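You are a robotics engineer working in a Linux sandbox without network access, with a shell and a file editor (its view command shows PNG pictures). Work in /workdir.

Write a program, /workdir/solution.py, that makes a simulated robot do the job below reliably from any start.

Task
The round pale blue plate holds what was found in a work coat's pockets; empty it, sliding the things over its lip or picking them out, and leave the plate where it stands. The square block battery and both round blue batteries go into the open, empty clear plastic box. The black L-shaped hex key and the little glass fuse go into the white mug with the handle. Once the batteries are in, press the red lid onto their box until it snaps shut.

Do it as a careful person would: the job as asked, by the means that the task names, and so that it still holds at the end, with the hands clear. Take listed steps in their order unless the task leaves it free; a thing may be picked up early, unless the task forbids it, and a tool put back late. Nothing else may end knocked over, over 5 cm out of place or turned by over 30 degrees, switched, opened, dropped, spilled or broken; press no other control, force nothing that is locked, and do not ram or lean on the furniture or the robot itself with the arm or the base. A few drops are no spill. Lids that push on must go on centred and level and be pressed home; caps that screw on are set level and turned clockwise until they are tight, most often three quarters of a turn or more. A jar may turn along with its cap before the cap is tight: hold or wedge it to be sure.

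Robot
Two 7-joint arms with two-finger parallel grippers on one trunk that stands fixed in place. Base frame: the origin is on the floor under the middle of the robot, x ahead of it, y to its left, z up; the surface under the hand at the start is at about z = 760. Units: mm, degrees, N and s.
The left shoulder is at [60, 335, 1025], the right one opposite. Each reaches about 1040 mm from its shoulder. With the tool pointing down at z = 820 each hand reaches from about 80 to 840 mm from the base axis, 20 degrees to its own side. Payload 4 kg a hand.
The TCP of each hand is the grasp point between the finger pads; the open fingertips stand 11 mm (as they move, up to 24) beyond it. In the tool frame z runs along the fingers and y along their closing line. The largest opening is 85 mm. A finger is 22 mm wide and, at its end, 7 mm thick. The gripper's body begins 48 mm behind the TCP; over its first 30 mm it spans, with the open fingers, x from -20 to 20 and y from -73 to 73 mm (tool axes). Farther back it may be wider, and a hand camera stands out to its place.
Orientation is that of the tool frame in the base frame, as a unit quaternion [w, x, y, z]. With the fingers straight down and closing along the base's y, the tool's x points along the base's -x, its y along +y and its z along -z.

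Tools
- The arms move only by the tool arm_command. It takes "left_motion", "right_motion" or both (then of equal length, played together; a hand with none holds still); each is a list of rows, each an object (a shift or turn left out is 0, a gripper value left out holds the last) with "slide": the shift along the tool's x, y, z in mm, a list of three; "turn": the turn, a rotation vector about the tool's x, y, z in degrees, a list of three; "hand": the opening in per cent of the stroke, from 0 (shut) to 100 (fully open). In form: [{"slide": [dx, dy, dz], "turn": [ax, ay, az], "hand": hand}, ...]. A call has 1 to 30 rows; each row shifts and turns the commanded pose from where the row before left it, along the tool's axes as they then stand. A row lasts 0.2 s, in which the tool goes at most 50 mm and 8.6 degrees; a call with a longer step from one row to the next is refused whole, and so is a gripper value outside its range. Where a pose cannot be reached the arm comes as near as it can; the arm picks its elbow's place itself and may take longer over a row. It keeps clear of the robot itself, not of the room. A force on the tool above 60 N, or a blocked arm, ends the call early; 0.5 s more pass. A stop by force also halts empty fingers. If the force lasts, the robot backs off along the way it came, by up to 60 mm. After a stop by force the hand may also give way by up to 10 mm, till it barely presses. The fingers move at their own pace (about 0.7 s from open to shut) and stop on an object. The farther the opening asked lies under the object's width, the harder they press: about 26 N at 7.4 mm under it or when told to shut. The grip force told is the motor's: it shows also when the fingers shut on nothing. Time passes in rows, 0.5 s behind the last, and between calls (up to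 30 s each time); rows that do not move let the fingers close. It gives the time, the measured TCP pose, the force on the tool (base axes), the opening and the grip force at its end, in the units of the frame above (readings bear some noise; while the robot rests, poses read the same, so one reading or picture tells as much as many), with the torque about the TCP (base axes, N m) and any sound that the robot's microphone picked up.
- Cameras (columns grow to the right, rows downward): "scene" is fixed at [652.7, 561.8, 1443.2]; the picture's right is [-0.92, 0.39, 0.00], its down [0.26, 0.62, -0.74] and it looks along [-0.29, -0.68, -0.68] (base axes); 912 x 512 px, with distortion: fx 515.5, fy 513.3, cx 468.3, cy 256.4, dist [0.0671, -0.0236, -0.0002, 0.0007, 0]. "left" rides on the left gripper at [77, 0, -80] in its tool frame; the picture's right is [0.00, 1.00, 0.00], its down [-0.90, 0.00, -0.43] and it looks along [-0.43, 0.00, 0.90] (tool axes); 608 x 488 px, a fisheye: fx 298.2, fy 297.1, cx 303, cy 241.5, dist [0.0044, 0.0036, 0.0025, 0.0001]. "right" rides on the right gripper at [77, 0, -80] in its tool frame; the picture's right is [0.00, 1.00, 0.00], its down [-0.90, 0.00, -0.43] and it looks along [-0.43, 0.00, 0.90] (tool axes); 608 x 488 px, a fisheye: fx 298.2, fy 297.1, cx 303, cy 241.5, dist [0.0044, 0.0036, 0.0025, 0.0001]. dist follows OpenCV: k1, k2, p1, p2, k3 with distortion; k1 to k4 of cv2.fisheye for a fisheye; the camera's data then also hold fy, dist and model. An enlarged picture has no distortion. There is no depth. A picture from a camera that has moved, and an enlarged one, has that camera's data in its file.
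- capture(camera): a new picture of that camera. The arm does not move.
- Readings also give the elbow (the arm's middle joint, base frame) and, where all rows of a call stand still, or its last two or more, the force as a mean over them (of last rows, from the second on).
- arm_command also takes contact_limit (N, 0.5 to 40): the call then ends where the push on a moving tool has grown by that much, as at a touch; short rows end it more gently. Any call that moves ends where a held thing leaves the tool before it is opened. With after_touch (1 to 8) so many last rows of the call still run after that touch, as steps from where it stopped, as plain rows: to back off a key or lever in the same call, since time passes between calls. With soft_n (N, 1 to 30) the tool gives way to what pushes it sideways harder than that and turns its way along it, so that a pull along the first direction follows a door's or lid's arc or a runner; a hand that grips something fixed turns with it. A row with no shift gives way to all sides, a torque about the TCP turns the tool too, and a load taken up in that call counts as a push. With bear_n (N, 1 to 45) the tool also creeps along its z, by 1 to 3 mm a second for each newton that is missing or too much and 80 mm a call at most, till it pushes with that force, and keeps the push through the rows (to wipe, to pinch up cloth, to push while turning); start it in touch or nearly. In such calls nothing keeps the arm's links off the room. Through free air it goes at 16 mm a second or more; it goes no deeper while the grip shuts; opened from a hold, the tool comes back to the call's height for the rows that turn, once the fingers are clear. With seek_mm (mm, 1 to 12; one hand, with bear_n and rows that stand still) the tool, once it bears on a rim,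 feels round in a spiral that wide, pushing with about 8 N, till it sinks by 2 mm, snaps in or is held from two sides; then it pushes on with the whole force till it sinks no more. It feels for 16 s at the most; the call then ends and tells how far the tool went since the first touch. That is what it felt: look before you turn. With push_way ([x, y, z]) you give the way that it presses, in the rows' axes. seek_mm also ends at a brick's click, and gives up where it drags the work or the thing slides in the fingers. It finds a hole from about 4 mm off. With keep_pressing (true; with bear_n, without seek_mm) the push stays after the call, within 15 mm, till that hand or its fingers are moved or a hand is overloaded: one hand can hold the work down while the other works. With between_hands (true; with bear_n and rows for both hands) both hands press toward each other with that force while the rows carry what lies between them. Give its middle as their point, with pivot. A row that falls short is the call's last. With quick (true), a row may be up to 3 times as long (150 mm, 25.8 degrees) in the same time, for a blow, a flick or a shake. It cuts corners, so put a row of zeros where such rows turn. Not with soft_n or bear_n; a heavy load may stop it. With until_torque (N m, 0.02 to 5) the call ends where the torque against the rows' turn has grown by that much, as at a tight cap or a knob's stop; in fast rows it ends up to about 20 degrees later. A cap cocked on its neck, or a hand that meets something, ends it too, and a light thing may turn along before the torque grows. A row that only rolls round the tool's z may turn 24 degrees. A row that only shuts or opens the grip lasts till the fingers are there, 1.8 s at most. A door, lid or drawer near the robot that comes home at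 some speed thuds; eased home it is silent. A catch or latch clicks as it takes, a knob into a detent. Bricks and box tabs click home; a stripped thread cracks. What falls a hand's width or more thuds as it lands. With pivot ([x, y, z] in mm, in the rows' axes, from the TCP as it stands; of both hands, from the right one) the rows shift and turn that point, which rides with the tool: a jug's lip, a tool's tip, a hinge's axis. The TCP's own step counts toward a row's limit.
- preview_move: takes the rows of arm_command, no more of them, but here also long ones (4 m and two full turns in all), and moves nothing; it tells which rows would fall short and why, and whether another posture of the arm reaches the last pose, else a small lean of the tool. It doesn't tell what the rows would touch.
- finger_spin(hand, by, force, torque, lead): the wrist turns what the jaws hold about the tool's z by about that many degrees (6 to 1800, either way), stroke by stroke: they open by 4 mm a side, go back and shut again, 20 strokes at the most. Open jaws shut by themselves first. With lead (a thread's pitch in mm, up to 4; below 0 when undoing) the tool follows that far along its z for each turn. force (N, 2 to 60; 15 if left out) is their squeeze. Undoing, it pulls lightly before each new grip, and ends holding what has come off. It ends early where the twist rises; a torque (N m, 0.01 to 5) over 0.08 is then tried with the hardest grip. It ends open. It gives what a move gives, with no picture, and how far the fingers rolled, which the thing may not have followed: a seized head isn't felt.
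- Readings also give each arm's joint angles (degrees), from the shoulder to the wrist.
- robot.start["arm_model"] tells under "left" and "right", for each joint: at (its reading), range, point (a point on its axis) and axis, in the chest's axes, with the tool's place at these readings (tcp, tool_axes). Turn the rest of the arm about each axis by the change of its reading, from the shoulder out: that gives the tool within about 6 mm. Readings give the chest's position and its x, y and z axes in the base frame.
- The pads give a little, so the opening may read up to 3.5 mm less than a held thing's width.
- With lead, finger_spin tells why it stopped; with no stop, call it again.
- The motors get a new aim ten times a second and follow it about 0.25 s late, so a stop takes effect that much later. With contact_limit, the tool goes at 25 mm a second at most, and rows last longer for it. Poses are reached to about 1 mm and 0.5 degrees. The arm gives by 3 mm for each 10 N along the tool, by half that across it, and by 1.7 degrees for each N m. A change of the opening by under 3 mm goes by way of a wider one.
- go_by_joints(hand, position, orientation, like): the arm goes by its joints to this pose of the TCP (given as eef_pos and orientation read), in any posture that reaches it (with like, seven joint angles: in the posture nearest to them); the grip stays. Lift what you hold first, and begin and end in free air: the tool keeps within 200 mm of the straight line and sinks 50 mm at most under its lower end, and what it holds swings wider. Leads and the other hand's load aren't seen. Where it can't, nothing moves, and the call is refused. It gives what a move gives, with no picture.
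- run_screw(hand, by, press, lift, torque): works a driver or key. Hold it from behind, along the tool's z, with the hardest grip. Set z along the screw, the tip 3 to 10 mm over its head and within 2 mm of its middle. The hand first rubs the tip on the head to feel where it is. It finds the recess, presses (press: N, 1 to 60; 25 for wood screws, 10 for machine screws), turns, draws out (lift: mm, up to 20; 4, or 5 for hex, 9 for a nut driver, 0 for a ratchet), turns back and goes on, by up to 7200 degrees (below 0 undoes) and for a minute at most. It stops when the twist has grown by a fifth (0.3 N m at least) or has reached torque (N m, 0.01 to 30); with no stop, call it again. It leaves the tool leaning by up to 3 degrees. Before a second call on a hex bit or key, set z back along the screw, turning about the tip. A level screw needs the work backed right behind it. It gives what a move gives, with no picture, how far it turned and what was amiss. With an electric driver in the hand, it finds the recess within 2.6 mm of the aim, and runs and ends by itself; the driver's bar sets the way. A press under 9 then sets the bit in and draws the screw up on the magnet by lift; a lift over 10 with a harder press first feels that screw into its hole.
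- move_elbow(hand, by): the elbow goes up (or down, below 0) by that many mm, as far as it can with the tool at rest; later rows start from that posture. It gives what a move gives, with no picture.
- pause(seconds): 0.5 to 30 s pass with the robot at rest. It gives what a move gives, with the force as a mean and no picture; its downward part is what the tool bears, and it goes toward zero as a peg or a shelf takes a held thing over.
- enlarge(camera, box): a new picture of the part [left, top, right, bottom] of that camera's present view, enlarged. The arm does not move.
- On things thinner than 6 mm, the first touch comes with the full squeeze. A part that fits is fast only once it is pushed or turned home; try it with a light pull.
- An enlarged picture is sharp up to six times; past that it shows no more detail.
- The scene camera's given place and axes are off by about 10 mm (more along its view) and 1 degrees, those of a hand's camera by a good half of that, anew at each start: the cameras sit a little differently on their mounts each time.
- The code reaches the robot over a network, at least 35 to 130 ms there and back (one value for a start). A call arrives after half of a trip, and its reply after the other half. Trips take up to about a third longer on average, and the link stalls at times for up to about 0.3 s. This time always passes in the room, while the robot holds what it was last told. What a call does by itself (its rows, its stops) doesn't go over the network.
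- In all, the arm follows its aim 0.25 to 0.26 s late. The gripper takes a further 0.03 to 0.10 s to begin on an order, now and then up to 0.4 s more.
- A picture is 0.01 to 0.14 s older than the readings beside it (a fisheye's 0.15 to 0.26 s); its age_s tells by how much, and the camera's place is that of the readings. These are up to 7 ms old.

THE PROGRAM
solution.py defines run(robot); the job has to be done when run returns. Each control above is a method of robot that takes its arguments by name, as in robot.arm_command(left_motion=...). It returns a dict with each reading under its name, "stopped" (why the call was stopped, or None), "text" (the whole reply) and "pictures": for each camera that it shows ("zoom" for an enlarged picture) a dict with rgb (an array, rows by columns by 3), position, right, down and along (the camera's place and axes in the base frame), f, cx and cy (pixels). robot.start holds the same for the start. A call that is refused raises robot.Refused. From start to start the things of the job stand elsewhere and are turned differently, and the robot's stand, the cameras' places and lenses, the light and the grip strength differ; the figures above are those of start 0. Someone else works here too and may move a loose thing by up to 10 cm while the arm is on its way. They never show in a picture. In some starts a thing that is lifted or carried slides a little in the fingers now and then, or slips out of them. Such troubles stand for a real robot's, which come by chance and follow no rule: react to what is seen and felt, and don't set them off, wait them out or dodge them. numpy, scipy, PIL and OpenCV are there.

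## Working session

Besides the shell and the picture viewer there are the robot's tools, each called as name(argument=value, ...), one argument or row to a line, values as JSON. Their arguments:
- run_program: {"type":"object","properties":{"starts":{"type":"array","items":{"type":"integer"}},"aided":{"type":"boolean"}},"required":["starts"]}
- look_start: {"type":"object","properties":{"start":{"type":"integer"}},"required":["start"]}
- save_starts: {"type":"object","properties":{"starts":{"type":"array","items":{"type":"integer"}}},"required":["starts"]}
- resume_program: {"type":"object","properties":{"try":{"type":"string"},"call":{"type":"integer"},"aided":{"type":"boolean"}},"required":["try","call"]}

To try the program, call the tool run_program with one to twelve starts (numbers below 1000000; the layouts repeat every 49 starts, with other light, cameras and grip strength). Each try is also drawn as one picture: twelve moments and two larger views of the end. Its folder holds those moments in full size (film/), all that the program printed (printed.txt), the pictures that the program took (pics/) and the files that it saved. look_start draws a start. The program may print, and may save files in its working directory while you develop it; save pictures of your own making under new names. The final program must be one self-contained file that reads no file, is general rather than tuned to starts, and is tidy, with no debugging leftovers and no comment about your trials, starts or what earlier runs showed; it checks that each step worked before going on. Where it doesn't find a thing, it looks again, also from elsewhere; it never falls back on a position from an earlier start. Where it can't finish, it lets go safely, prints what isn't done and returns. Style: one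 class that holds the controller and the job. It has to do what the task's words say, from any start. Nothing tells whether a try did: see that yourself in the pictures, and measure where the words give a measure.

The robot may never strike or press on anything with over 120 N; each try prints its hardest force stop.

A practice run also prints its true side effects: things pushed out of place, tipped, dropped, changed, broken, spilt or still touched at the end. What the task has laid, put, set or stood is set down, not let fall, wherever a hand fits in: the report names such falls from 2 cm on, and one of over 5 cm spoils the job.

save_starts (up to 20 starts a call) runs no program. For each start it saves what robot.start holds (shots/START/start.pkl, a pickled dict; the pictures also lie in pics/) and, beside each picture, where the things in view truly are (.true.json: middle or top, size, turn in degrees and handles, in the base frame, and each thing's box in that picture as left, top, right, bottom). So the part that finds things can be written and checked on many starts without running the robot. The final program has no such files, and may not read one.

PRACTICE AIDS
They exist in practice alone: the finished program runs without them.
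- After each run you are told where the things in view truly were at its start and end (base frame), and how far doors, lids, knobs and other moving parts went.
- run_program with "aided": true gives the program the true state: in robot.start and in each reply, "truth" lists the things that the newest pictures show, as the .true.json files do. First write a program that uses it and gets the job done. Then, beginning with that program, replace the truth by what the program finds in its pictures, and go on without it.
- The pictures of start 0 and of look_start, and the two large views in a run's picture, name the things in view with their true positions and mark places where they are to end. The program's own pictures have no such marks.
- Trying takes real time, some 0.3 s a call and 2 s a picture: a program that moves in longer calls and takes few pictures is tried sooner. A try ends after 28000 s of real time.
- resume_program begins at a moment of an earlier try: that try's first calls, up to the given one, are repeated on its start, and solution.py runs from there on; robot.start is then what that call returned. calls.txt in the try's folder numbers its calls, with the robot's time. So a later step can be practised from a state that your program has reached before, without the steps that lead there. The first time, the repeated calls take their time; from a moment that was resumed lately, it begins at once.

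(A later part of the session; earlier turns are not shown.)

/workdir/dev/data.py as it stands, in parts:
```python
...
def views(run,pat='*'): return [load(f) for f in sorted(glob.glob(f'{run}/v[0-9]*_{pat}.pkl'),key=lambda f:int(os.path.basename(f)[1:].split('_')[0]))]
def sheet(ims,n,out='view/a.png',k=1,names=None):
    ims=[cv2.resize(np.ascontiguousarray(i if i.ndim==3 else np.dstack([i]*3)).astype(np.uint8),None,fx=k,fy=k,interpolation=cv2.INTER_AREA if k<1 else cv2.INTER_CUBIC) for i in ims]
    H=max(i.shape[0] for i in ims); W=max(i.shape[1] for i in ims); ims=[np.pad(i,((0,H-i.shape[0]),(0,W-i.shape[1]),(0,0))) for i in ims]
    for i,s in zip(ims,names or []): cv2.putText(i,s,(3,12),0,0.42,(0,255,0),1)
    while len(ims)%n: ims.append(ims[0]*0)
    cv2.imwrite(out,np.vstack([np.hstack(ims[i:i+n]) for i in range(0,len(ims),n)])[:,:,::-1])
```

```bash
cd /workdir && ls dev runs | head -100 && cat dev/p_head.py dev/p_move.py dev/p_see0.py
```

```text
dev:
base.py
base2.py
cal0.py
cal1.py
data.py
e1.py
e10.py
e11.py
e12.py
e13.py
e14.py
e15.py
e16.py
e2.py
e3.py
e4.py
e5.py
e6.py
e7.py
e8.py
e9.py
mont.py
p_head.py
p_job.py
p_move.py
p_see0.py
par.txt
tile.py
wrap_aided.py

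runs:
003_start0
004_start0
005_start0
006_start0
007_start0
008_start0
009_start0
010_start0
011_start0
012_start0
013_start0
014_start0
015_start0
016_start0
017_start0
018_start0
019_start0
020_start0
021_start0
022_start0
023_start3
024_start12
024_start16
024_start4
024_start8
"""Empty the pocket plate: batteries into the box, fuse and key into the mug, lid onto the box.

Units are mm, degrees and N in the base frame. A tool attitude is (yaw, pitch): at (0, 0) the
fingers point down and the camera is on the robot's side; a positive pitch raises the camera.
"""
from types import SimpleNamespace

import cv2
import numpy as np
from scipy.optimize import least_squares, minimize
from scipy.spatial.transform import Rotation

TABLE = 760.0
UP = np.array([0.0, 0.0, 1.0])
SIDE = {'left': 1, 'right': -1}
STROKE = 85.0
TIP = 24.0                      # from the TCP to the ends of nearly shut fingers
FINGER = 11.0                   # half of a finger's width
WRIST = 309.5                   # from the wrist's centre to the TCP
CAMERA = np.array([77.0, 0.0, -80.0])

# Shapes of the things; heights count from what they stand on.
PLATE = SimpleNamespace(radius=113.0, rim=28.0, floor=4.3, flat=65.0, slope=0.48)
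MUG = SimpleNamespace(radius=39.0, rim=95.0, floor=7.0)
BOX = SimpleNamespace(length=162.0, width=90.0, corner=22.0, rim=60.6, floor=4.0)
LID = SimpleNamespace(length=170.0, width=98.0, corner=26.0, top=27.0, recess=23.0, skirt=10.0,
                      border=12.0, seated=4.6)
BLOCK = (48.0, 26.0, 18.0)
CELL = (50.0, 14.0, 14.0)
FUSE = (32.0, 6.3, 6.3)
KEY = (95.0, 36.0, 5.0)
NAMES = {'block': 'the block battery', 'cell': 'a round battery', 'fuse': 'the glass fuse',
         'key': 'the hex key'}


def heading(yaw):
    """Level unit vector that is turned by yaw from the x axis."""
    return np.array([np.cos(np.radians(yaw)), np.sin(np.radians(yaw)), 0.0])


def spin(yaw, pitch=0.0, roll=0.0):
    return Rotation.from_euler('ZYX', [yaw, pitch, roll], degrees=True).as_matrix()


def attitude(yaw, pitch=0.0, roll=0.0):
    """The tool's axes, as columns."""
    return spin(yaw, pitch, roll) @ np.diag([-1.0, 1.0, -1.0])


def nearest(angle, to, period=360.0):
    """The angle, give or take whole periods, that lies nearest to another."""
    return to + (angle - to + period / 2) % period - period / 2


def at_height(point, z):
    return np.array([point[0], point[1], z], float)


def apart(a, b):
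    """Level distance between two points."""
    return float(np.hypot(a[0] - b[0], a[1] - b[1]))


def lattice(*spans):
    """All combinations of the given coordinates, one point to a row."""
    return np.stack(np.meshgrid(*spans, indexing='ij'), -1).reshape(-1, len(spans)).astype(float)


def project(view, points):
    """Pixels of points in a hand camera's fisheye picture."""
    local = (points - view.place) @ view.axes
    off = np.hypot(local[..., 0], local[..., 1]) + 1e-9
    angle = np.arctan2(off, local[..., 2])
    bent = angle * np.polyval([*view.dist[::-1], 1.0], np.minimum(angle, 1.6) ** 2)
    return local[..., :2] * (bent / off)[..., None] * view.focal + view.centre


def rays(view, pixels):
    """Directions in which a hand camera sees the pixels."""
    flat = (pixels - view.centre) / view.focal
    bent = np.linalg.norm(flat, axis=-1) + 1e-9
    angle = bent
    for _ in range(5):
        angle = bent / np.polyval([*view.dist[::-1], 1.0], angle ** 2)
    local = np.concatenate([flat * (np.sin(angle) / bent)[..., None], np.cos(angle)[..., None]], -1)
    return local @ view.axes.T


def sample(image, pixels):
    """Values of an image at an array of pixels, zero outside it."""
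    grid = pixels.reshape(-1, pixels.shape[-2], 2).astype(np.float32)
    values = cv2.remap(image, grid, None, cv2.INTER_LINEAR, borderMode=cv2.BORDER_CONSTANT)
    return values.reshape(pixels.shape[:-1] + image.shape[2:])


class Job:
    """Drives the arms, finds the things in the hand cameras' pictures and does the job."""

    def __init__(self, robot):
        self.robot = robot
        self.reading = dict(robot.start)
        self.snapped = False
        self.yaw = {hand: 0.0 for hand in SIDE}
        self.mount = {hand: np.zeros(6) for hand in SIDE}
        self.survey = []
        self.plate = self.box = self.mug = self.lid = None
        self.misses = []
        self.lost_at = None

    # ------------------------------------------------------------------ arms

    def call(self, control, **arguments):
        reply = getattr(self.robot, control)(**arguments)
        self.reading.update(reply)
        if any(line.startswith('heard') and 'snap' in line for line in reply['text'].splitlines()):
            self.snapped = True
        return reply

    def place(self, hand):
        return np.array(self.reading[hand + '_eef_pos'], float)

    def axes(self, hand):
        w, x, y, z = self.reading[hand + '_orientation']
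        return Rotation.from_quat([x, y, z, w]).as_matrix()

    def angles(self, hand):
        """Yaw, pitch and roll of the tool, the yaw counted as the wrist is wound."""
        angles = Rotation.from_matrix(self.axes(hand) @ attitude(0)).as_euler('ZYX', degrees=True)
        self.yaw[hand] = angles[0] = nearest(angles[0], self.yaw[hand])
        return angles

    def width(self, hand):
        return self.reading[hand + '_width']

    @staticmethod
    def easy_yaw(hand, yaw, period=360.0):
        """The equivalent yaw that keeps the wrist farthest from its stops."""
        return nearest(yaw, SIDE[hand] * (145 if period == 360 else 105), period)

    @staticmethod
    def strain(hand, place, angles):
        """By how far a pose lies outside the arm's comfortable reach."""
        wrist = place - WRIST * attitude(*angles)[:, 2]
        span = np.linalg.norm(wrist - [60, 335 * SIDE[hand], 1025])
        winding = SIDE[hand] * angles[0]
        return max(0.0, span - 720, 275 - span) + max(0.0, -5 - winding, winding - 290)

    def move_hands(self, goals, step=45.0, opening=None, **options):
        """Straight moves to {hand: (place, angles)}; gives the reason for a stop, or None."""
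        legs = {}
        for hand, (place, angles) in goals.items():
            start = self.angles(hand)
            end = start if angles is None else np.r_[angles, 0.0][:3]
            legs[hand] = place - self.place(hand), start, end
        count = max(max(np.linalg.norm(shift) / step, np.linalg.norm(end - start) / 7.5, 1)
                    for shift, start, end in legs.values())
        count = int(np.ceil(count))
        motions = {}
        for hand, (shift, start, end) in legs.items():
            frames = [attitude(*between) for between in np.linspace(start, end, count + 1)]
            motions[hand] = [{'slide': (a.T @ shift / count).tolist(),
                              'turn': Rotation.from_matrix(a.T @ b).as_rotvec(degrees=True).tolist()}
                             for a, b in zip(frames, frames[1:])]
            if opening is not None:
                motions[hand][0]['hand'] = 100 * opening / STROKE
        for first in range(0, count, 22):
            rows = {hand + '_motion': motion[first:first + 22] for hand, motion in motions.items()}
            stopped = self.call('arm_command', **rows, **options)['stopped']
            for hand in goals:
                self.angles(hand)
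            if stopped:
                return stopped
        return None

    def move(self, hand, place, angles=None, **options):
        return self.move_hands({hand: (np.asarray(place, float), angles)}, **options)

    def shift(self, hand, by, **options):
        return self.move(hand, self.place(hand) + by, **options)

    def settle(self, hand, place, angles=None, within=0.7, **options):
        """Move, then trim until the measured place is right; tells whether it got there."""
        if self.move(hand, place, angles, **options):
            return False
        for _ in range(5):
            error = place - self.place(hand)
            if np.linalg.norm(error) < within or self.shift(hand, 0.8 * error):
                break
        return np.linalg.norm(place - self.place(hand)) < within + 2

    def travel(self, hand, place, angles, height, **options):
        """Go to a pose without passing under the given height on the way."""
        here = self.place(hand)
        if here[2] < height - 5 and apart(here, place) > 25:
            if self.move(hand, at_height(here, height), step=30):
                return False
        over = at_height(place, max(height, place[2]) if apart(here, place) > 25 else place[2])
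        if self.move(hand, over, angles, **options):
            return False
        if np.linalg.norm(place - self.place(hand)) > 8 and self.move(hand, place, angles, step=30):
            return False
        return np.linalg.norm(place - self.place(hand)) < 15

    def lower(self, hand, z, past, limit=2.5, step=1.0):
        """Go down, by `past` beyond z at most, until the tool touches; gives the height over z.

        A stop well above z is tried once more, as the force's noise can pass for a touch.
        """
        goal = at_height(self.place(hand), z - past)
        for _ in range(2):
            stopped = self.move(hand, goal, step=step, contact_limit=limit)
            if not stopped or 'left the tool' in stopped or self.place(hand)[2] < z + 1.2:
                break
        return self.place(hand)[2] - z

    def grip(self, hand, opening):
        row = {'hand': float(np.clip(100 * opening / STROKE, 0, 100))}
        self.call('arm_command', **{hand + '_motion': [row]})
        return self.width(hand)

    def holds(self, hand, width):
        return abs(self.width(hand) - width) < 2.5 and self.reading[hand + '_gripper_force'] > 4

    def park(self, hand):
        """Take a hand up and to its own side, out of the other one's way."""
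        self.travel(hand, np.array([380.0, 380.0 * SIDE[hand], 1080.0]), (SIDE[hand] * 90, 0), 980)

    # --------------------------------------------------------------- cameras

    def view_of(self, hand, picture):
        """A hand camera's picture with its corrected pose and the part that the gripper leaves free."""
        view = SimpleNamespace(
            hand=hand, rgb=picture['rgb'], dist=np.array(picture['dist']),
            focal=np.array([picture['f'], picture['fy']]), centre=np.array([picture['cx'], picture['cy']]),
            told=(np.array(picture['position'], float),
                  np.stack([picture['right'], picture['down'], picture['along']], 1)),
            tool=(self.place(hand), self.axes(hand)), opening=self.width(hand))
        self.correct(view, self.mount[hand])
        return view

    @staticmethod
    def correct(view, mount):
        place, axes = view.told
        view.place = place + axes @ mount[:3]
        view.axes = axes @ Rotation.from_rotvec(mount[3:], degrees=True).as_matrix()

    def look(self, *hands):
        """New views of the given hands' cameras, taken at rest."""
        self.call('pause', seconds=0.5)
        return [self.view_of(hand, self.call('capture', camera=hand)['pictures'][hand]) for hand in hands]

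    def viewpoint(self, hand, target, height, yaw, pitch=20.0, aside=(0.0, 0.0)):
        """Tool pose with the camera at that height over the target, clear of the fingers."""
        eye = target + height * UP + np.r_[aside, 0.0]
        return eye - attitude(yaw, pitch) @ CAMERA, (yaw, pitch)

    def look_at(self, hand, target, height, yaw, aside=(0.0, 0.0), opening=None):
        poses = [self.viewpoint(hand, target, height, yaw + turn, pitch, aside)
                 for turn in (0, 45, -45, 90, -90) for pitch in (20, 5, 35)]
        place, angles = min(poses, key=lambda pose: self.strain(hand, *pose))
        self.travel(hand, place, angles, TABLE + 150, opening=opening)
        return self.look(hand)

    def survey_bench(self):
        """Look round with both hands; the views also tell how the cameras sit on their mounts."""
        spots = {'left': self.plate + [40, 230, 0], 'right': self.plate + [10, -150, 0]}
        for x, y, z, yaw, pitch in ((30, 0, 270, 0, 0), (60, 0, 220, 10, 25), (0, 0, 180, 45, 5),
                                    (0, 30, 250, 90, 20), (-20, 0, 170, 135, 10), (-30, 0, 230, 180, -5),
                                    (0, 0, 200, 100, -8)):
            self.move_hands({hand: (spot + [x, SIDE[hand] * y, z], (SIDE[hand] * yaw, pitch))
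                             for hand, spot in spots.items()})
            self.survey += self.look(*SIDE)
        for hand, spot in spots.items():
            self.calibrate(hand, [view for view in self.survey if view.hand == hand], spot)
```

```bash
cd /workdir && cat dev/p_job.py
```

```text
    # --------------------------------------------------------------- picking

    def ground(self, points):
        """Height of the plate or the table under the points."""
        radius = np.hypot(points[..., 0] - self.plate[0], points[..., 1] - self.plate[1])
        dish = PLATE.floor + PLATE.slope * np.maximum(0, radius - PLATE.flat)
        return TABLE + np.where(radius < PLATE.radius, dish, 0)

    @staticmethod
    def body(thing):
        """Points that cover a thing's top."""
        length, width, height = thing.size
        if thing.kind == 'key':
            legs = [lattice(np.arange(0, length, 2.0), [-2.5, 2.5]),
                    lattice([length - 5, length], thing.side * np.arange(0, width - 2, 2.0))]
            flat = np.vstack(legs)
        else:
            flat = lattice(np.linspace(-length / 2, length / 2, 25), np.linspace(-width / 2, width / 2, 7))
        return thing.at + np.c_[flat, np.full(len(flat), height / 2)] @ spin(thing.yaw).T

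    def grasps(self, hand, thing):
        """The ways to take a thing. Thin ones are pinched by the low corners of leaning fingers."""
        length, width, height = thing.size
        base = thing.at[2] - height / 2
        if thing.kind == 'key':
            ways = [(along, turn, pitch, height) for along in (14, 19) for turn, pitch in ((180, 20), (0, -20))]
        elif thing.kind == 'fuse':
            ways = [(along, turn, 20, width) for along in (0, -4, 4) for turn in (0, 180)]
        elif height > 40:
            ways = [(0, turn, 0, width if turn % 180 == 0 else length) for turn in (0, 180, 90, 270)]
        else:
            ways = [(along, turn, 0, width) for along in (0, -7, 7, -13, 13) for turn in (0, 180)]
        for rank, (along, turn, pitch, across) in enumerate(ways):
            angles = (self.easy_yaw(hand, thing.yaw + turn), pitch)
            hang = 0.0 if pitch else max(1.7, height - 22)
            tips = at_height(thing.at + along * heading(thing.yaw), base + hang)
            place = tips + FINGER * abs(np.sin(np.radians(pitch))) * UP - TIP * attitude(*angles)[:, 2]
            yield SimpleNamespace(place=place, angles=angles, tips=tips, across=across, rank=rank, hang=hang,
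                                  opening=across + (9.5 if pitch else 13 if height < 40 else 18))

    def trouble(self, hand, grasp, others):
        """How badly a grasp fits between the other things, on the plate's slope and into the reach."""
        frame, half = spin(grasp.angles[0]), grasp.opening / 2
        cost = 0.15 * grasp.rank + 0.5 * self.strain(hand, grasp.place, grasp.angles)
        cost += 0.004 * abs(grasp.angles[0] - 110 * SIDE[hand])
        for other in others:
            local = np.abs((self.body(other) - grasp.tips) @ frame)
            rise = other.at[2] + other.size[2] / 2 - grasp.tips[2]
            if rise > 0:
                spread = (22, half + 33) if rise > 35 else (FINGER, half + 8)
                gap = np.max(local[:, :2] - spread, axis=1).min()
                cost += 2 * np.clip(2.5 - gap, 0, 6)
        ends = lattice([-FINGER, 0, FINGER], [-half - 7, half + 7], [0])
        ends[:, 2] = np.sin(np.radians(-grasp.angles[1])) * ends[:, 0]
        ends = grasp.tips + ends @ frame.T - ends[:, 2].min() * UP
        cost += max(0.0, np.max(self.ground(ends) - ends[:, 2])) * (3 if grasp.angles[1] else 1)
        return cost + 4 * sum(np.linalg.norm(place - grasp.place) < 3 and abs(yaw - grasp.angles[0]) < 15
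                              for place, yaw in self.misses)

    def pick(self, hand, thing, others):
        """Take a thing, looking once more from just above it; gives the grasp, or None."""
        for _ in range(3):
            grasp = min(self.grasps(hand, thing), key=lambda way: self.trouble(hand, way, others))
            hover = grasp.place - 65 * attitude(*grasp.angles)[:, 2]
            self.travel(hand, hover, grasp.angles, TABLE + 140, opening=grasp.opening)
            seen = self.find_again(self.look(hand), thing)
            if seen is None:
                return None
            steady = apart(seen.at, thing.at) < 4 and abs(seen.yaw - thing.yaw) < 8
            thing = seen
            if steady:
                break
        else:
            return None
        grasp = min(self.grasps(hand, thing), key=lambda way: np.linalg.norm(way.place - grasp.place)
                    + abs(way.angles[0] - grasp.angles[0]))
        grasp.thing = thing
        thin = grasp.angles[1] != 0
        clear = thing.size[2] - grasp.hang + 4
        self.settle(hand, grasp.place + clear * UP, grasp.angles, step=20, contact_limit=8)
        short = self.lower(hand, grasp.place[2], 5 if thin else 0, 2.5 if thin else 4, 1 if thin else 3)
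        if short < (3 if thin else 6):
            self.grip(hand, max(2.0, grasp.across - 8))
            grasp.taken = self.place(hand), self.axes(hand)
            if self.holds(hand, grasp.across):
                self.shift(hand, 20 * UP, step=7)
        if self.holds(hand, grasp.across):
            return grasp
        self.misses.append((grasp.place, grasp.angles[0]))
        self.grip(hand, grasp.opening)
        self.shift(hand, 60 * UP, step=15)
        return None

    def carry(self, hand, grasp, place, angles, height):
        """Travel with a thing in hand; tells whether it is still held."""
        self.travel(hand, place, angles, height, step=35)
        return self.still_held(hand, grasp)

    def still_held(self, hand, grasp):
        if self.holds(hand, grasp.across):
            return True
        self.lost_at = self.place(hand)
        return False

    # --------------------------------------------------------------- placing

    def aim_at_box(self, hand, grasp):
        """Bring the held thing beside the box's middle and see where the box stands now."""
        for _ in range(3):
            yaw = self.easy_yaw(hand, self.box.yaw + 90, 180)
            place = at_height(self.box.at + 45 * heading(yaw), self.box.at[2] + 85)
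            if not self.carry(hand, grasp, place, (yaw, 0), place[2] - 15):
                return None
            view = self.look(hand)
            before, found = self.box, self.update('box', hand, view)
            if found and apart(before.at, self.box.at) < 20 and abs(before.yaw - self.box.yaw) < 20:
                return view
        return None

    def put_in_box(self, hand, grasp):
        """Set a battery down on a free part of the box's floor, the fingers closing along the box."""
        view = self.aim_at_box(hand, grasp)
        if view is None:
            return False
        along = heading(self.box.yaw)
        taken = [(thing.at - self.box.at) @ along for thing in self.find_in_box(view)]
        slots = (32, -32, 16, -16, 0) if grasp.thing.size[2] > 40 else (-30, -4, 22, 30, 8, -17)
        slot = max(slots, key=lambda slot: min([25.0] + [abs(slot - other) for other in taken]))
        angles = (nearest(self.box.yaw + 90, self.angles(hand)[0], 180), 0)
        middle = attitude(*angles) @ grasp.taken[1].T @ (grasp.thing.at - grasp.taken[0])
        floor = self.box.at[2] - BOX.rim + BOX.floor
        place = at_height(self.box.at + slot * along, floor + grasp.thing.size[2] / 2) - middle
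        self.settle(hand, place + 66 * UP, angles, within=2)
        self.move(hand, place + 22 * UP, step=5, contact_limit=5)
        short = self.lower(hand, place[2], 12, 3, 2)
        if not self.still_held(hand, grasp) or short > 25:
            self.shift(hand, 70 * UP, step=20)
            return False
        self.grip(hand, grasp.across + 7)
        self.shift(hand, 75 * UP, step=20)
        return True

    def aim_at_mug(self, hand, grasp, yaw):
        """Bring the held thing near the mug and see where the mug stands now."""
        for _ in range(3):
            poses = [(at_height(self.mug.at + 60 * heading(yaw), self.mug.at[2] + 75), (yaw, pitch))
                     for pitch in (grasp.angles[1], 10, 0, 30)]
            place, angles = min(poses, key=lambda pose: self.strain(hand, *pose))
            if not self.carry(hand, grasp, place, angles, place[2]):
                return None
            view = self.look(hand)
            before, found = self.mug, self.update('mug', hand, view)
            if found and apart(before.at, self.mug.at) < 20:
                return view
        return None

    def put_fuse_in_mug(self, hand, grasp):
        """Lower the fuse into the mug as far as the hand fits, and let it go there."""
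        if self.aim_at_mug(hand, grasp, self.easy_yaw(hand, -90)) is None:
            return False
        leans = [(self.easy_yaw(hand, yaw), pitch) for pitch in (0, 6, -6, 12, -12) for yaw in (-90, -135, -180)]
        angles = min(leans, key=lambda lean: self.strain(hand, self.mug.at - 22 * UP, lean))
        place = self.mug.at + 5 * attitude(*angles)[:, 2]
        self.move(hand, place + 50 * UP, angles, step=25)
        self.settle(hand, place + 32 * UP, angles, within=1.5)
        self.move(hand, place - 5 * UP, step=5, contact_limit=4)
        short = self.lower(hand, self.mug.at[2] - 22, 3, 2.5, 2)
        if not self.still_held(hand, grasp) or short > 15:
            self.shift(hand, 70 * UP, step=20)
            return False
        self.shift(hand, 2 * UP)
        self.grip(hand, grasp.across + 3.5)
        self.shift(hand, 85 * UP, step=20)
        return True

    def put_key_in_mug(self, hand, grasp):
        """Turn the key bend down and stand it on the mug's floor."""
        lean = np.sign(grasp.angles[1])
        poses = [(self.easy_yaw(hand, yaw + (0 if lean > 0 else 180)), -55 * lean)
                 for yaw in (-100, -120, -140, -80, -160)]
        angles = min(poses, key=lambda pose: self.strain(hand, self.mug.at + 100 * UP, pose)
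                     + self.strain(hand, self.mug.at, pose))
        view = self.aim_at_mug(hand, grasp, angles[0])
        if view is None:
            return False
        key = self.key_in_hand(view[0], grasp) @ attitude(*angles).T
        middle = (key.min(axis=0) + key.max(axis=0)) / 2
        place = at_height(self.mug.at - middle, self.mug.at[2] - MUG.rim + MUG.floor - key[:, 2].min())
        self.shift(hand, 45 * UP)
        if not self.carry(hand, grasp, place + 115 * UP, angles, place[2] + 115):
            return False
        self.settle(hand, place + 98 * UP, angles, within=1.5)
        self.move(hand, place + 15 * UP, step=5, contact_limit=4)
        short = self.lower(hand, place[2], 8, 3, 2)
        if not self.still_held(hand, grasp) or short > 25:
            self.shift(hand, 110 * UP, step=20)
            return False
        self.grip(hand, 14)
        self.shift(hand, 20 * UP - 40 * self.axes(hand)[:, 2], step=10)
        self.shift(hand, 90 * UP, step=30)
        return True

    def stow(self, hand, kind, put):
        """Move one thing of a kind to its place, trying again after a miss or a slip."""
        for _ in range(7):
            thing, others = self.locate(hand, kind)
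            if thing is None:
                return False
            grasp = self.pick(hand, thing, others)
            for _ in range(3):
                if grasp is None or not self.still_held(hand, grasp):
                    break
                if put(hand, grasp):
                    self.lost_at = None
                    return True
        return False

    # ------------------------------------------------------------------- lid

    def lid_grasp(self, hand):
        """The pinch on the middle of a long side's border that is easiest to reach."""
        ways = []
        for turn in (0, 180):
            inward = heading(self.lid.yaw + turn - 90)
            tips = self.lid.at - (LID.width - LID.border) / 2 * inward - (LID.top - LID.recess) * UP
            for flip in (0, 180):
                for pitch in (20, 25, 30, 35, 40, 45):
                    angles = (self.easy_yaw(hand, self.lid.yaw + flip), pitch)
                    axes = attitude(*angles)
                    corner = (TIP - 0.8) * axes[:, 2] - FINGER * axes[:, 0]
                    place = tips - corner + 4 * heading(angles[0])
                    cost = self.strain(hand, place, angles) + self.strain(hand, place + 110 * UP, angles)
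                    cost += 0.1 * pitch + 0.02 * abs(angles[0] - 90) + 0.02 * place[0]
                    ways.append(SimpleNamespace(place=place, angles=angles, across=LID.border, cost=cost))
        return min(ways, key=lambda way: way.cost)

    def pick_lid(self, hand):
        """Pinch the lid's border with the fingers just off the recess, so that it does not tip."""
        for _ in range(3):
            grasp = self.lid_grasp(hand)
            self.travel(hand, grasp.place - 75 * attitude(*grasp.angles)[:, 2], grasp.angles, TABLE + 150,
                        opening=30)
            before, found = self.lid, self.update('lid', hand, self.look(hand))
            if found and apart(before.at, self.lid.at) < 10 and abs(before.yaw - self.lid.yaw) < 10:
                break
        else:
            return None
        grasp = self.lid_grasp(hand)
        self.settle(hand, grasp.place + 8 * UP, grasp.angles, step=20, contact_limit=8)
        short = self.lower(hand, grasp.place[2], 5, 2)
        self.settle(hand, grasp.place + (short + 1) * UP, within=0.45)
        self.grip(hand, 8)
        if self.holds(hand, grasp.across):
            self.grip(hand, 0)
            place, axes = self.place(hand), self.axes(hand)
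            grasp.lid = axes.T @ (self.lid.at - place), axes.T @ spin(self.lid.yaw)
            self.shift(hand, 20 * UP, step=5)
        if self.holds(hand, grasp.across):
            return grasp
        self.grip(hand, 24)
        self.shift(hand, 60 * UP, step=15)
        return None

    def lid_over_box(self, hand, grasp, gap):
        """Tool pose that has the held lid level over the box, its skirt `gap` above the rim."""
        middle, frame = grasp.lid
        poses = []
        for turn in (0, 180):
            axes = spin(self.box.yaw + turn) @ frame.T
            angles = Rotation.from_matrix(axes @ attitude(0)).as_euler('ZYX', degrees=True)
            angles[0] = self.easy_yaw(hand, angles[0])
            poses.append((self.box.at + (gap + LID.top - LID.skirt) * UP - axes @ middle, angles))
        return min(poses, key=lambda pose: self.strain(hand, *pose) + 0.1 * abs(pose[1][0] - 85))

    def lay_lid(self, hand, grasp):
        """Carry the lid to the box, see both once more, and set it down on the rim."""
        for _ in range(3):
            place, angles = self.lid_over_box(hand, grasp, 40)
            outward = attitude(*angles) @ grasp.lid[0] * [1, 1, 0]
            beside = place + 2.2 * outward + 60 * heading(angles[0])
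            if not self.carry(hand, grasp, beside, angles, beside[2] + 5):
                return False
            view = self.look(hand)
            grasp.lid = self.lid_in_hand(view[0], grasp.lid)
            before, found = self.box, self.update('box', hand, view)
            if found and apart(before.at, self.box.at) < 20 and abs(before.yaw - self.box.yaw) < 20:
                break
        else:
            return False
        place, angles = self.lid_over_box(hand, grasp, 0)
        self.move(hand, place + 30 * UP, angles, step=25)
        self.settle(hand, place + 13 * UP, angles, within=0.6)
        self.lower(hand, place[2], 6, 3, 2)
        if not self.still_held(hand, grasp):
            return False
        self.shift(hand, 0.8 * UP)
        self.grip(hand, 17)
        self.shift(hand, 30 * UP, step=10)
        return True

    def press_lid(self, hand):
        """Press on the lid's middle, feeling round for its seat if it lies high, until it snaps."""
        seat = self.box.at[2] + LID.seated + TIP
        for _ in range(3):
            angles = (self.easy_yaw(hand, self.box.yaw, 180), 0)
            self.travel(hand, at_height(self.box.at, seat + 75) + 30 * heading(angles[0]), angles, seat + 30,
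                        opening=0)
            lid = self.lid_on_box(self.look(hand))
            if lid is None:
                return False
            self.move(hand, at_height(lid.at, seat + 22), step=20)
            if self.lower(hand, seat + 18, 22, 2.5, 2) + 18 > 1.5:
                self.call('arm_command', **{hand + '_motion': [{}] * 3}, bear_n=12, seek_mm=7)
            if self.place(hand)[2] < seat + 1.5:
                self.call('arm_command', **{hand + '_motion': [{}] * 8}, bear_n=30)
            home = abs(self.place(hand)[2] - seat) < 2.5
            self.shift(hand, 40 * UP, step=15)
            if home and self.snapped:
                return True
        return False

    def close_box(self, hand):
        for _ in range(5):
            grasp = self.pick_lid(hand)
            if grasp is not None and self.lay_lid(hand, grasp) and self.press_lid(hand):
                return True
        return False

    # ------------------------------------------------------------------- job

    def run(self):
        self.find_plate()
        self.survey_bench()
        self.find_targets()
        self.park('right')
        for kind in ('cell', 'cell', 'block'):
            print(kind, self.stow('left', kind, self.put_in_box))
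        self.park('left')
        print('fuse', self.stow('right', 'fuse', self.put_fuse_in_mug))
        print('key', self.stow('right', 'key', self.put_key_in_mug))
        self.look_at('right', self.mug.at, 170, -90, (0, -15), STROKE)
        self.park('right')
        print('lid', self.close_box('left'))
        self.park('left')
```

```bash
cd /workdir && cat dev/wrap_aided.py dev/data.py dev/cal0.py dev/cal1.py; nproc; free -g; python3 -c "import cv2,scipy,numpy;print(cv2.__version__,scipy.__version__,numpy.__version__)"
```

```text
import pickle,sys,inspect
np.set_printoptions(precision=1,suppress=True,linewidth=200)
TN={'block':'block battery','cell':'aa battery','fuse':'glass fuse','key':'hex key','box':'food box','mug':'mug','lid':'lid'}
class Log(Job):
    n=0; truth=None
    def call(self,control,**a):
        r=Job.call(self,control,**a)
        if r.get('truth'): self.truth=r['truth']; self.known.update({x['name']:x for x in r['truth']})
        if control=='arm_command':
            h='left' if 'left_motion' in a else 'right'
            who=[f.function for f in inspect.stack(0)[1:7] if f.function not in('move_hands','move','call','shift')][:2]
            heard=[l for l in r['text'].splitlines() if l.startswith('heard') or 'short' in l]
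            print('  %5.1f %s %-28s'%(r['time_s'],h[0],'<'.join(who)),self.place(h),self.angles(h).round(),'w',self.width(h),'g',r[h+'_gripper_force'],'Fz',r[h+'_wrist_force'][2],(r['stopped'] or '').split('): ')[-1][:45],*heard)
        return r
    def view_of(self,hand,picture):
        v=Job.view_of(self,hand,picture); st=[f.function for f in inspect.stack(0)[1:7] if f.function not in('look','<listcomp>','look_at','view_of')]
        v.tag='%02d_%s_%s'%(self.n,st[0],hand[0]); self.n+=1
        d={k:x for k,x in vars(v).items()}; d['truth']=self.truth; d['known']=dict(self.known); d['mount']=self.mount[hand].copy(); d['rgb']=cv2.imencode('.png',v.rgb[:,:,::-1])[1]
        pickle.dump(d,open('v%s.pkl'%v.tag,'wb')); return v
    def __init__(self,robot):
        Job.__init__(self,robot); self.truth=robot.start.get('truth'); self.known={x['name']:x for x in self.truth or []}
class Aided(Log):
    def conv(self,kind,x):
        c=np.array(x['centre'],float); yaw=x.get('yaw',0); lo,hi=x['foot_top_z']
        if kind=='box': return SimpleNamespace(at=at_height(c,826.6),yaw=nearest(yaw,self.box.yaw if self.box else 90,180))
        if kind=='lid': return SimpleNamespace(at=at_height(c,hi),yaw=nearest(yaw,self.lid.yaw if self.lid else 90,180))
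        if kind=='mug': return SimpleNamespace(at=at_height(c-17*heading(yaw),855),yaw=0)
        size={'cell':CELL,'fuse':FUSE,'key':KEY,'block':(26,18,48) if hi-lo>40 else (48,26,18) if hi-lo<22 else (48,18,26)}[kind]
        t=SimpleNamespace(kind=kind,at=c,yaw=yaw,size=size,side=1 if x.get('tilt',0)<90 else -1)
        if kind=='key': t.at=c-47.5*heading(yaw)-t.side*15.3*heading(yaw+90)
        if abs(self.ground(t.at)+size[2]/2-c[2])<2.5: t.at[2]=self.ground(t.at)+size[2]/2
        return t
    def things(self): return [self.conv(k,x) for k in NAMES for x in self.truth if x['name']==TN[k]]
    def inside(self,t): return (apart(t.at,self.box.at)<60 and t.kind in('cell','block')) or apart(t.at,self.mug.at)<50
    def find_plate(self):
        for h in SIDE: self.view_of(h,self.robot.start['pictures'][h])
        self.plate=at_height(np.array(self.known['block battery']['centre'])-[31.5,-35,0],TABLE)
    def calibrate(self,*a): pass
    def find_targets(self):
        for k in('box','mug','lid'):
            if TN[k] in self.known: setattr(self,k,self.conv(k,self.known[TN[k]]))
        if self.lid is None: self.lid=SimpleNamespace(at=self.plate+[213,-82,27],yaw=90)
    def update(self,k,hand,view):
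        t=self.conv(k,self.known[TN[k]])
        if apart(t.at,getattr(self,k).at)>5: print('MOVED',k,getattr(self,k),t)
        setattr(self,k,t); return True
    def locate(self,hand,kind):
        for yaw,aside in ((90,(0,-50)),(90,(45,25)))[:2 if kind in('fuse','cell') else 1]:
            self.look_at(hand,self.plate,210,SIDE[hand]*yaw,(aside[0],aside[1]*SIDE[hand]*-1),STROKE)
        if self.lost_at is not None: self.look_at(hand,at_height(self.lost_at,TABLE),260,SIDE[hand]*90,opening=STROKE)
        T=self.things(); c=[t for t in T if t.kind==kind and not self.inside(t)]
        print('LOCATE',kind,[(t.kind,t.at-self.plate,t.yaw) for t in T])
        if not c: return None,None
        t=min(c,key=lambda t:min(self.trouble(hand,g,[o for o in T if o is not t]) for g in self.grasps(hand,t)))
        return t,[o for o in T if o is not t]
    def find_again(self,views,thing):
        c=[t for t in self.things() if t.kind==thing.kind and apart(t.at,thing.at)<15]
        if not c: print('MOVED',thing); return None
        t=c[0]
        if t.kind!='key': t.yaw=nearest(t.yaw,thing.yaw,180)
        return t
    def find_in_box(self,view): return [t for t in self.things() if apart(t.at,self.box.at)<80 and t.at[2]<815]
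    def key_in_hand(self,view,grasp):
        p,R=grasp.taken; k=(self.body(grasp.thing)-2.5*UP-p)@R
        print('KEY in hand',self.known['hex key'],'expected',(lambda q:(q.min(0)+q.max(0))/2)(k@self.axes('right').T+self.place('right'))); return k
    def lid_in_hand(self,view,lid):
        print('LID in hand',self.known['lid'],'expected',self.place('left')+self.axes('left')@lid[0]-8.5*UP); return lid
    def lid_on_box(self,view):
        print('LID on box',self.known['lid'],self.known['food box']); t=self.conv('lid',self.known['lid'])
        return t if apart(t.at,self.box.at)<25 else None
def run(robot):
    Aided(robot).run()
import pickle,glob,cv2,numpy as np,os
from types import SimpleNamespace
def load(f):
    d=pickle.load(open(f,'rb')); d['rgb']=np.ascontiguousarray(cv2.imdecode(d['rgb'],1)[:,:,::-1]); v=SimpleNamespace(**d); v.run=f.split('/')[-2]; return v
def views(run,pat='*'): return [load(f) for f in sorted(glob.glob(f'{run}/v[0-9]*_{pat}.pkl'),key=lambda f:int(os.path.basename(f)[1:].split('_')[0]))]
def sheet(ims,n,out='view/a.png',k=1,names=None):
    ims=[cv2.resize(np.ascontiguousarray(i if i.ndim==3 else np.dstack([i]*3)).astype(np.uint8),None,fx=k,fy=k,interpolation=cv2.INTER_AREA if k<1 else cv2.INTER_CUBIC) for i in ims]
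    H=max(i.shape[0] for i in ims); W=max(i.shape[1] for i in ims); ims=[np.pad(i,((0,H-i.shape[0]),(0,W-i.shape[1]),(0,0))) for i in ims]
    for i,s in zip(ims,names or []): cv2.putText(i,s,(3,12),0,0.42,(0,255,0),1)
    while len(ims)%n: ims.append(ims[0]*0)
    cv2.imwrite(out,np.vstack([np.hstack(ims[i:i+n]) for i in range(0,len(ims),n)])[:,:,::-1])
import pickle,numpy as np,cv2,sys,time
from scipy.optimize import least_squares
from scipy.spatial.transform import Rotation as Rot
np.set_printoptions(precision=2,suppress=True)
class View:
    def __init__(s,p):
        s.rgb=p['rgb']; s.p0=np.array(p['position'],float); s.R0=np.stack([p['right'],p['down'],p['along']],1)
        s.f=np.array([p['f'],p.get('fy',p['f'])]); s.c=np.array([p['cx'],p['cy']]); s.k=np.array(p['dist'])
        s.set(np.zeros(9))
    def set(s,x):
        s.p=s.p0+s.R0@x[:3]; s.R=s.R0@Rot.from_rotvec(x[3:6],degrees=True).as_matrix(); s.ff=s.f*(1+x[6]/100); s.cc=s.c+x[7:9]
    def proj(s,P):
        q=(P-s.p)@s.R; r=np.hypot(q[...,0],q[...,1])+1e-9; t=np.arctan2(r,q[...,2]); t2=t*t; k=s.k
        d=t*(1+t2*(k[0]+t2*(k[1]+t2*(k[2]+t2*k[3]))))
        return q[...,:2]*(d/r)[...,None]*s.ff+s.cc
    def rays(s,uv):
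        m=(uv-s.cc)/s.ff; d=np.linalg.norm(m,axis=-1)+1e-9; t=d.copy(); k=s.k
        for _ in range(6): t2=t*t; t=d/(1+t2*(k[0]+t2*(k[1]+t2*(k[2]+t2*k[3]))))
        return np.concatenate([m*(np.sin(t)/d)[...,None],np.cos(t)[...,None]],-1)@s.R.T
def calib(V,c,free=6):
    res=1.0; n=600
    g=np.stack(np.meshgrid(np.arange(n),np.arange(n)),-1)*res+c[:2]-n*res/2
    P=np.concatenate([g,np.full((n,n,1),c[2])],-1)
    sift=cv2.SIFT_create(1500,contrastThreshold=0.015); F=[]
    for v in V:
        uv=v.proj(P).astype(np.float32); im=cv2.remap(cv2.cvtColor(v.rgb,cv2.COLOR_RGB2GRAY),uv[...,0],uv[...,1],cv2.INTER_CUBIC)
        m=((uv[...,1]<280)|((uv[...,1]<400)&(abs(uv[...,0]-303)<85)))&(uv[...,1]>8)&(np.linalg.norm(uv-v.c,axis=-1)<290)
        k,d=sift.detectAndCompute(im,m.astype(np.uint8))
        xy=np.array([a.pt for a in k])*res+c[:2]-n*res/2
        F.append((xy,d,v.proj(np.c_[xy,np.full(len(xy),c[2])])))
    M=[]
    bf=cv2.BFMatcher()
    for i in range(len(V)):
        for j in range(i):
            mm=[(a.queryIdx,a.trainIdx) for a,b in bf.knnMatch(F[i][1],F[j][1],2) if a.distance<0.75*b.distance]
            mm=np.array(mm); ok=np.linalg.norm(F[i][0][mm[:,0]]-F[j][0][mm[:,1]],axis=1)<35
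            M.append((i,j,F[i][2][mm[ok,0]],F[j][2][mm[ok,1]]))
    print([len(m[2]) for m in M])
    def full(x): return np.r_[x,np.zeros(9-len(x))]
    def geo(x):
        for v in V: v.set(full(x))
        out=[];Z=[]
        for i,j,a,b in M:
            ra,rb=V[i].rays(a),V[j].rays(b); t=V[j].p-V[i].p
            nrm=np.cross(ra,rb); s2=(nrm**2).sum(1)
            e=nrm@t/np.sqrt((np.cross(t,ra)**2).sum(1)+(np.cross(t,rb)**2).sum(1))
            out.append(e*298)
            la=(np.cross(t,rb)*nrm).sum(1)/s2; Z.append(V[i].p+la[:,None]*ra)
        return np.concatenate(out),np.concatenate(Z)
    x=np.zeros(free)
    for fs in (2,0.3):
        r=least_squares(lambda x:np.r_[geo(x)[0],x/np.array([6,6,6,.6,.6,.6,1,3,3])[:free]*0.3],x,loss='cauchy',f_scale=fs); x=r.x
    e,Z=geo(x); ok=abs(e)<0.5
    h,b=np.histogram(Z[ok,2],np.arange(750,775,1.0))
    J=r.jac; sd=np.sqrt(np.diag(np.linalg.inv(J.T@J)))*0.25
    print('x',x,'sd',sd,'med',np.median(abs(e)).round(3),'z hist',h)
    return x
if __name__=='__main__':
  for h,c in (('right',[430,-150,760]),('left',[480,200,760])):
    V=[View(pickle.load(open(f'runs/005_start0/cal_{h}{i}.pkl','rb'))) for i in range(7)]
    t=time.time(); calib(V,np.array(c,float)); print(time.time()-t); 
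    for v in V: v.set(np.zeros(9))
    calib(V,np.array(c,float),9)
    for sub in ([0,1,2,3],[0,1,3],[0,1,3,5]):
        for v in V: v.set(np.zeros(9))
        calib([V[i] for i in sub],np.array(c,float))
from cal0 import *
import cal0
def matches(V,c):
    res=0.8; n=750
    g=np.stack(np.meshgrid(np.arange(n),np.arange(n)),-1)*res+c[:2]-n*res/2
    P=np.concatenate([g,np.full((n,n,1),c[2])],-1)
    sift=cv2.SIFT_create(2500,contrastThreshold=0.015,enable_precise_upscale=True); F=[]
    for v in V:
        uv=v.proj(P).astype(np.float32); im=cv2.remap(cv2.cvtColor(v.rgb,cv2.COLOR_RGB2GRAY),uv[...,0],uv[...,1],cv2.INTER_CUBIC)
        m=((uv[...,1]<280)|((uv[...,1]<400)&(abs(uv[...,0]-303)<85)))&(uv[...,1]>8)&(np.linalg.norm(uv-v.c,axis=-1)<290)
        k,d=sift.detectAndCompute(im,m.astype(np.uint8))
        xy=np.array([a.pt for a in k])*res+c[:2]-n*res/2
        F.append((xy,d,v.proj(np.c_[xy,np.full(len(xy),c[2])])))
    M=[]; bf=cv2.BFMatcher()
    for i in range(len(V)):
        for j in range(i):
            mm=np.array([(a.queryIdx,a.trainIdx) for a,b in bf.knnMatch(F[i][1],F[j][1],2) if a.distance<0.75*b.distance]); ok=np.linalg.norm(F[i][0][mm[:,0]]-F[j][0][mm[:,1]],axis=1)<35
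            M.append((i,j,F[i][2][mm[ok,0]],F[j][2][mm[ok,1]]))
    return M
for h,c in (('right',[430,-150,760]),('left',[480,200,760])):
    V=[View(pickle.load(open(f'../runs/006_start0/cal_{h}{i}.pkl','rb'))) for i in range(7)]
    M=matches(V,np.array(c,float))
    def geo(x):
        for i,v in enumerate(V): v.set(x[:9]+np.r_[x[9+6*i:15+6*i],0,0,0])
        out=[];Z=[]
        for i,j,a,b in M:
            ra,rb=V[i].rays(a),V[j].rays(b); t=V[j].p-V[i].p
            nrm=np.cross(ra,rb); s2=(nrm**2).sum(1)
            out.append(298*nrm@t/np.sqrt((np.cross(t,ra)**2).sum(1)+(np.cross(t,rb)**2).sum(1)))
            la=(np.cross(t,rb)*nrm).sum(1)/s2; Z.append(V[i].p+la[:,None]*ra)
        return np.concatenate(out),np.concatenate(Z)
    for sp,sr,sf in ((0.01,0.001,.01),(1.5,0.2,.01),(1.5,0.2,1)):
        sg=np.r_[6,6,6,.6,.6,.6,sf,3*sf,3*sf,np.tile([sp]*3+[sr]*3,7)]
        x=np.zeros(len(sg))
        for fs in (2,0.3):
            def f(x):
                e=geo(x)[0]; return np.r_[np.sign(e)*fs*np.sqrt(np.log1p((e/fs)**2))/0.3,x/sg]
            x=least_squares(f,x,x_scale=sg,max_nfev=12).x
        e,Z=geo(x); print(h,'med',np.median(abs(e)).round(3),x[:9]); 
        if sp>1: print(x[9:].reshape(-1,6))
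        print(np.histogram(Z[abs(e)<0.4,2],np.arange(750,775,1.0))[0])
2
               total        used        free      shared  buff/cache   available
Mem:               3           0           3           0           0           3
Swap:              0           0           0
4.12.0 1.16.1 2.3.5
```

```bash
cd /workdir && ls runs/024_start12 | head -80; cd dev; python3 -c "
from data import *
V=views('../runs/024_start12')
print(len(V))
sheet([v.rgb for v in V[:16]],4,'../view/a.png',0.75,[v.tag for v in V[:16]])
sheet([v.rgb for v in V[16:]],5,'../view/b.png',0.62,[v.tag for v in V[16:]])
"
```

```text
calls.txt
film
film.png
pics
printed.txt
solution.py
v00_find_plate_l.pkl
v01_find_plate_r.pkl
v02_survey_bench_l.pkl
v03_survey_bench_r.pkl
v04_survey_bench_l.pkl
v05_survey_bench_r.pkl
v06_survey_bench_l.pkl
v07_survey_bench_r.pkl
v08_survey_bench_l.pkl
v09_survey_bench_r.pkl
v10_survey_bench_l.pkl
v11_survey_bench_r.pkl
v12_survey_bench_l.pkl
v13_survey_bench_r.pkl
v14_survey_bench_l.pkl
v15_survey_bench_r.pkl
v16_locate_l.pkl
v17_locate_l.pkl
v18_pick_l.pkl
v19_aim_at_box_l.pkl
v20_locate_l.pkl
v21_locate_l.pkl
v22_pick_l.pkl
v23_aim_at_box_l.pkl
v24_locate_l.pkl
v25_pick_l.pkl
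v26_aim_at_box_l.pkl
v27_locate_r.pkl
v28_locate_r.pkl
v29_pick_r.pkl
v30_aim_at_mug_r.pkl
v31_locate_r.pkl
v32_pick_r.pkl
v33_aim_at_mug_r.pkl
v34_run_r.pkl
v35_pick_lid_l.pkl
v36_lay_lid_l.pkl
v37_press_lid_l.pkl
38
```

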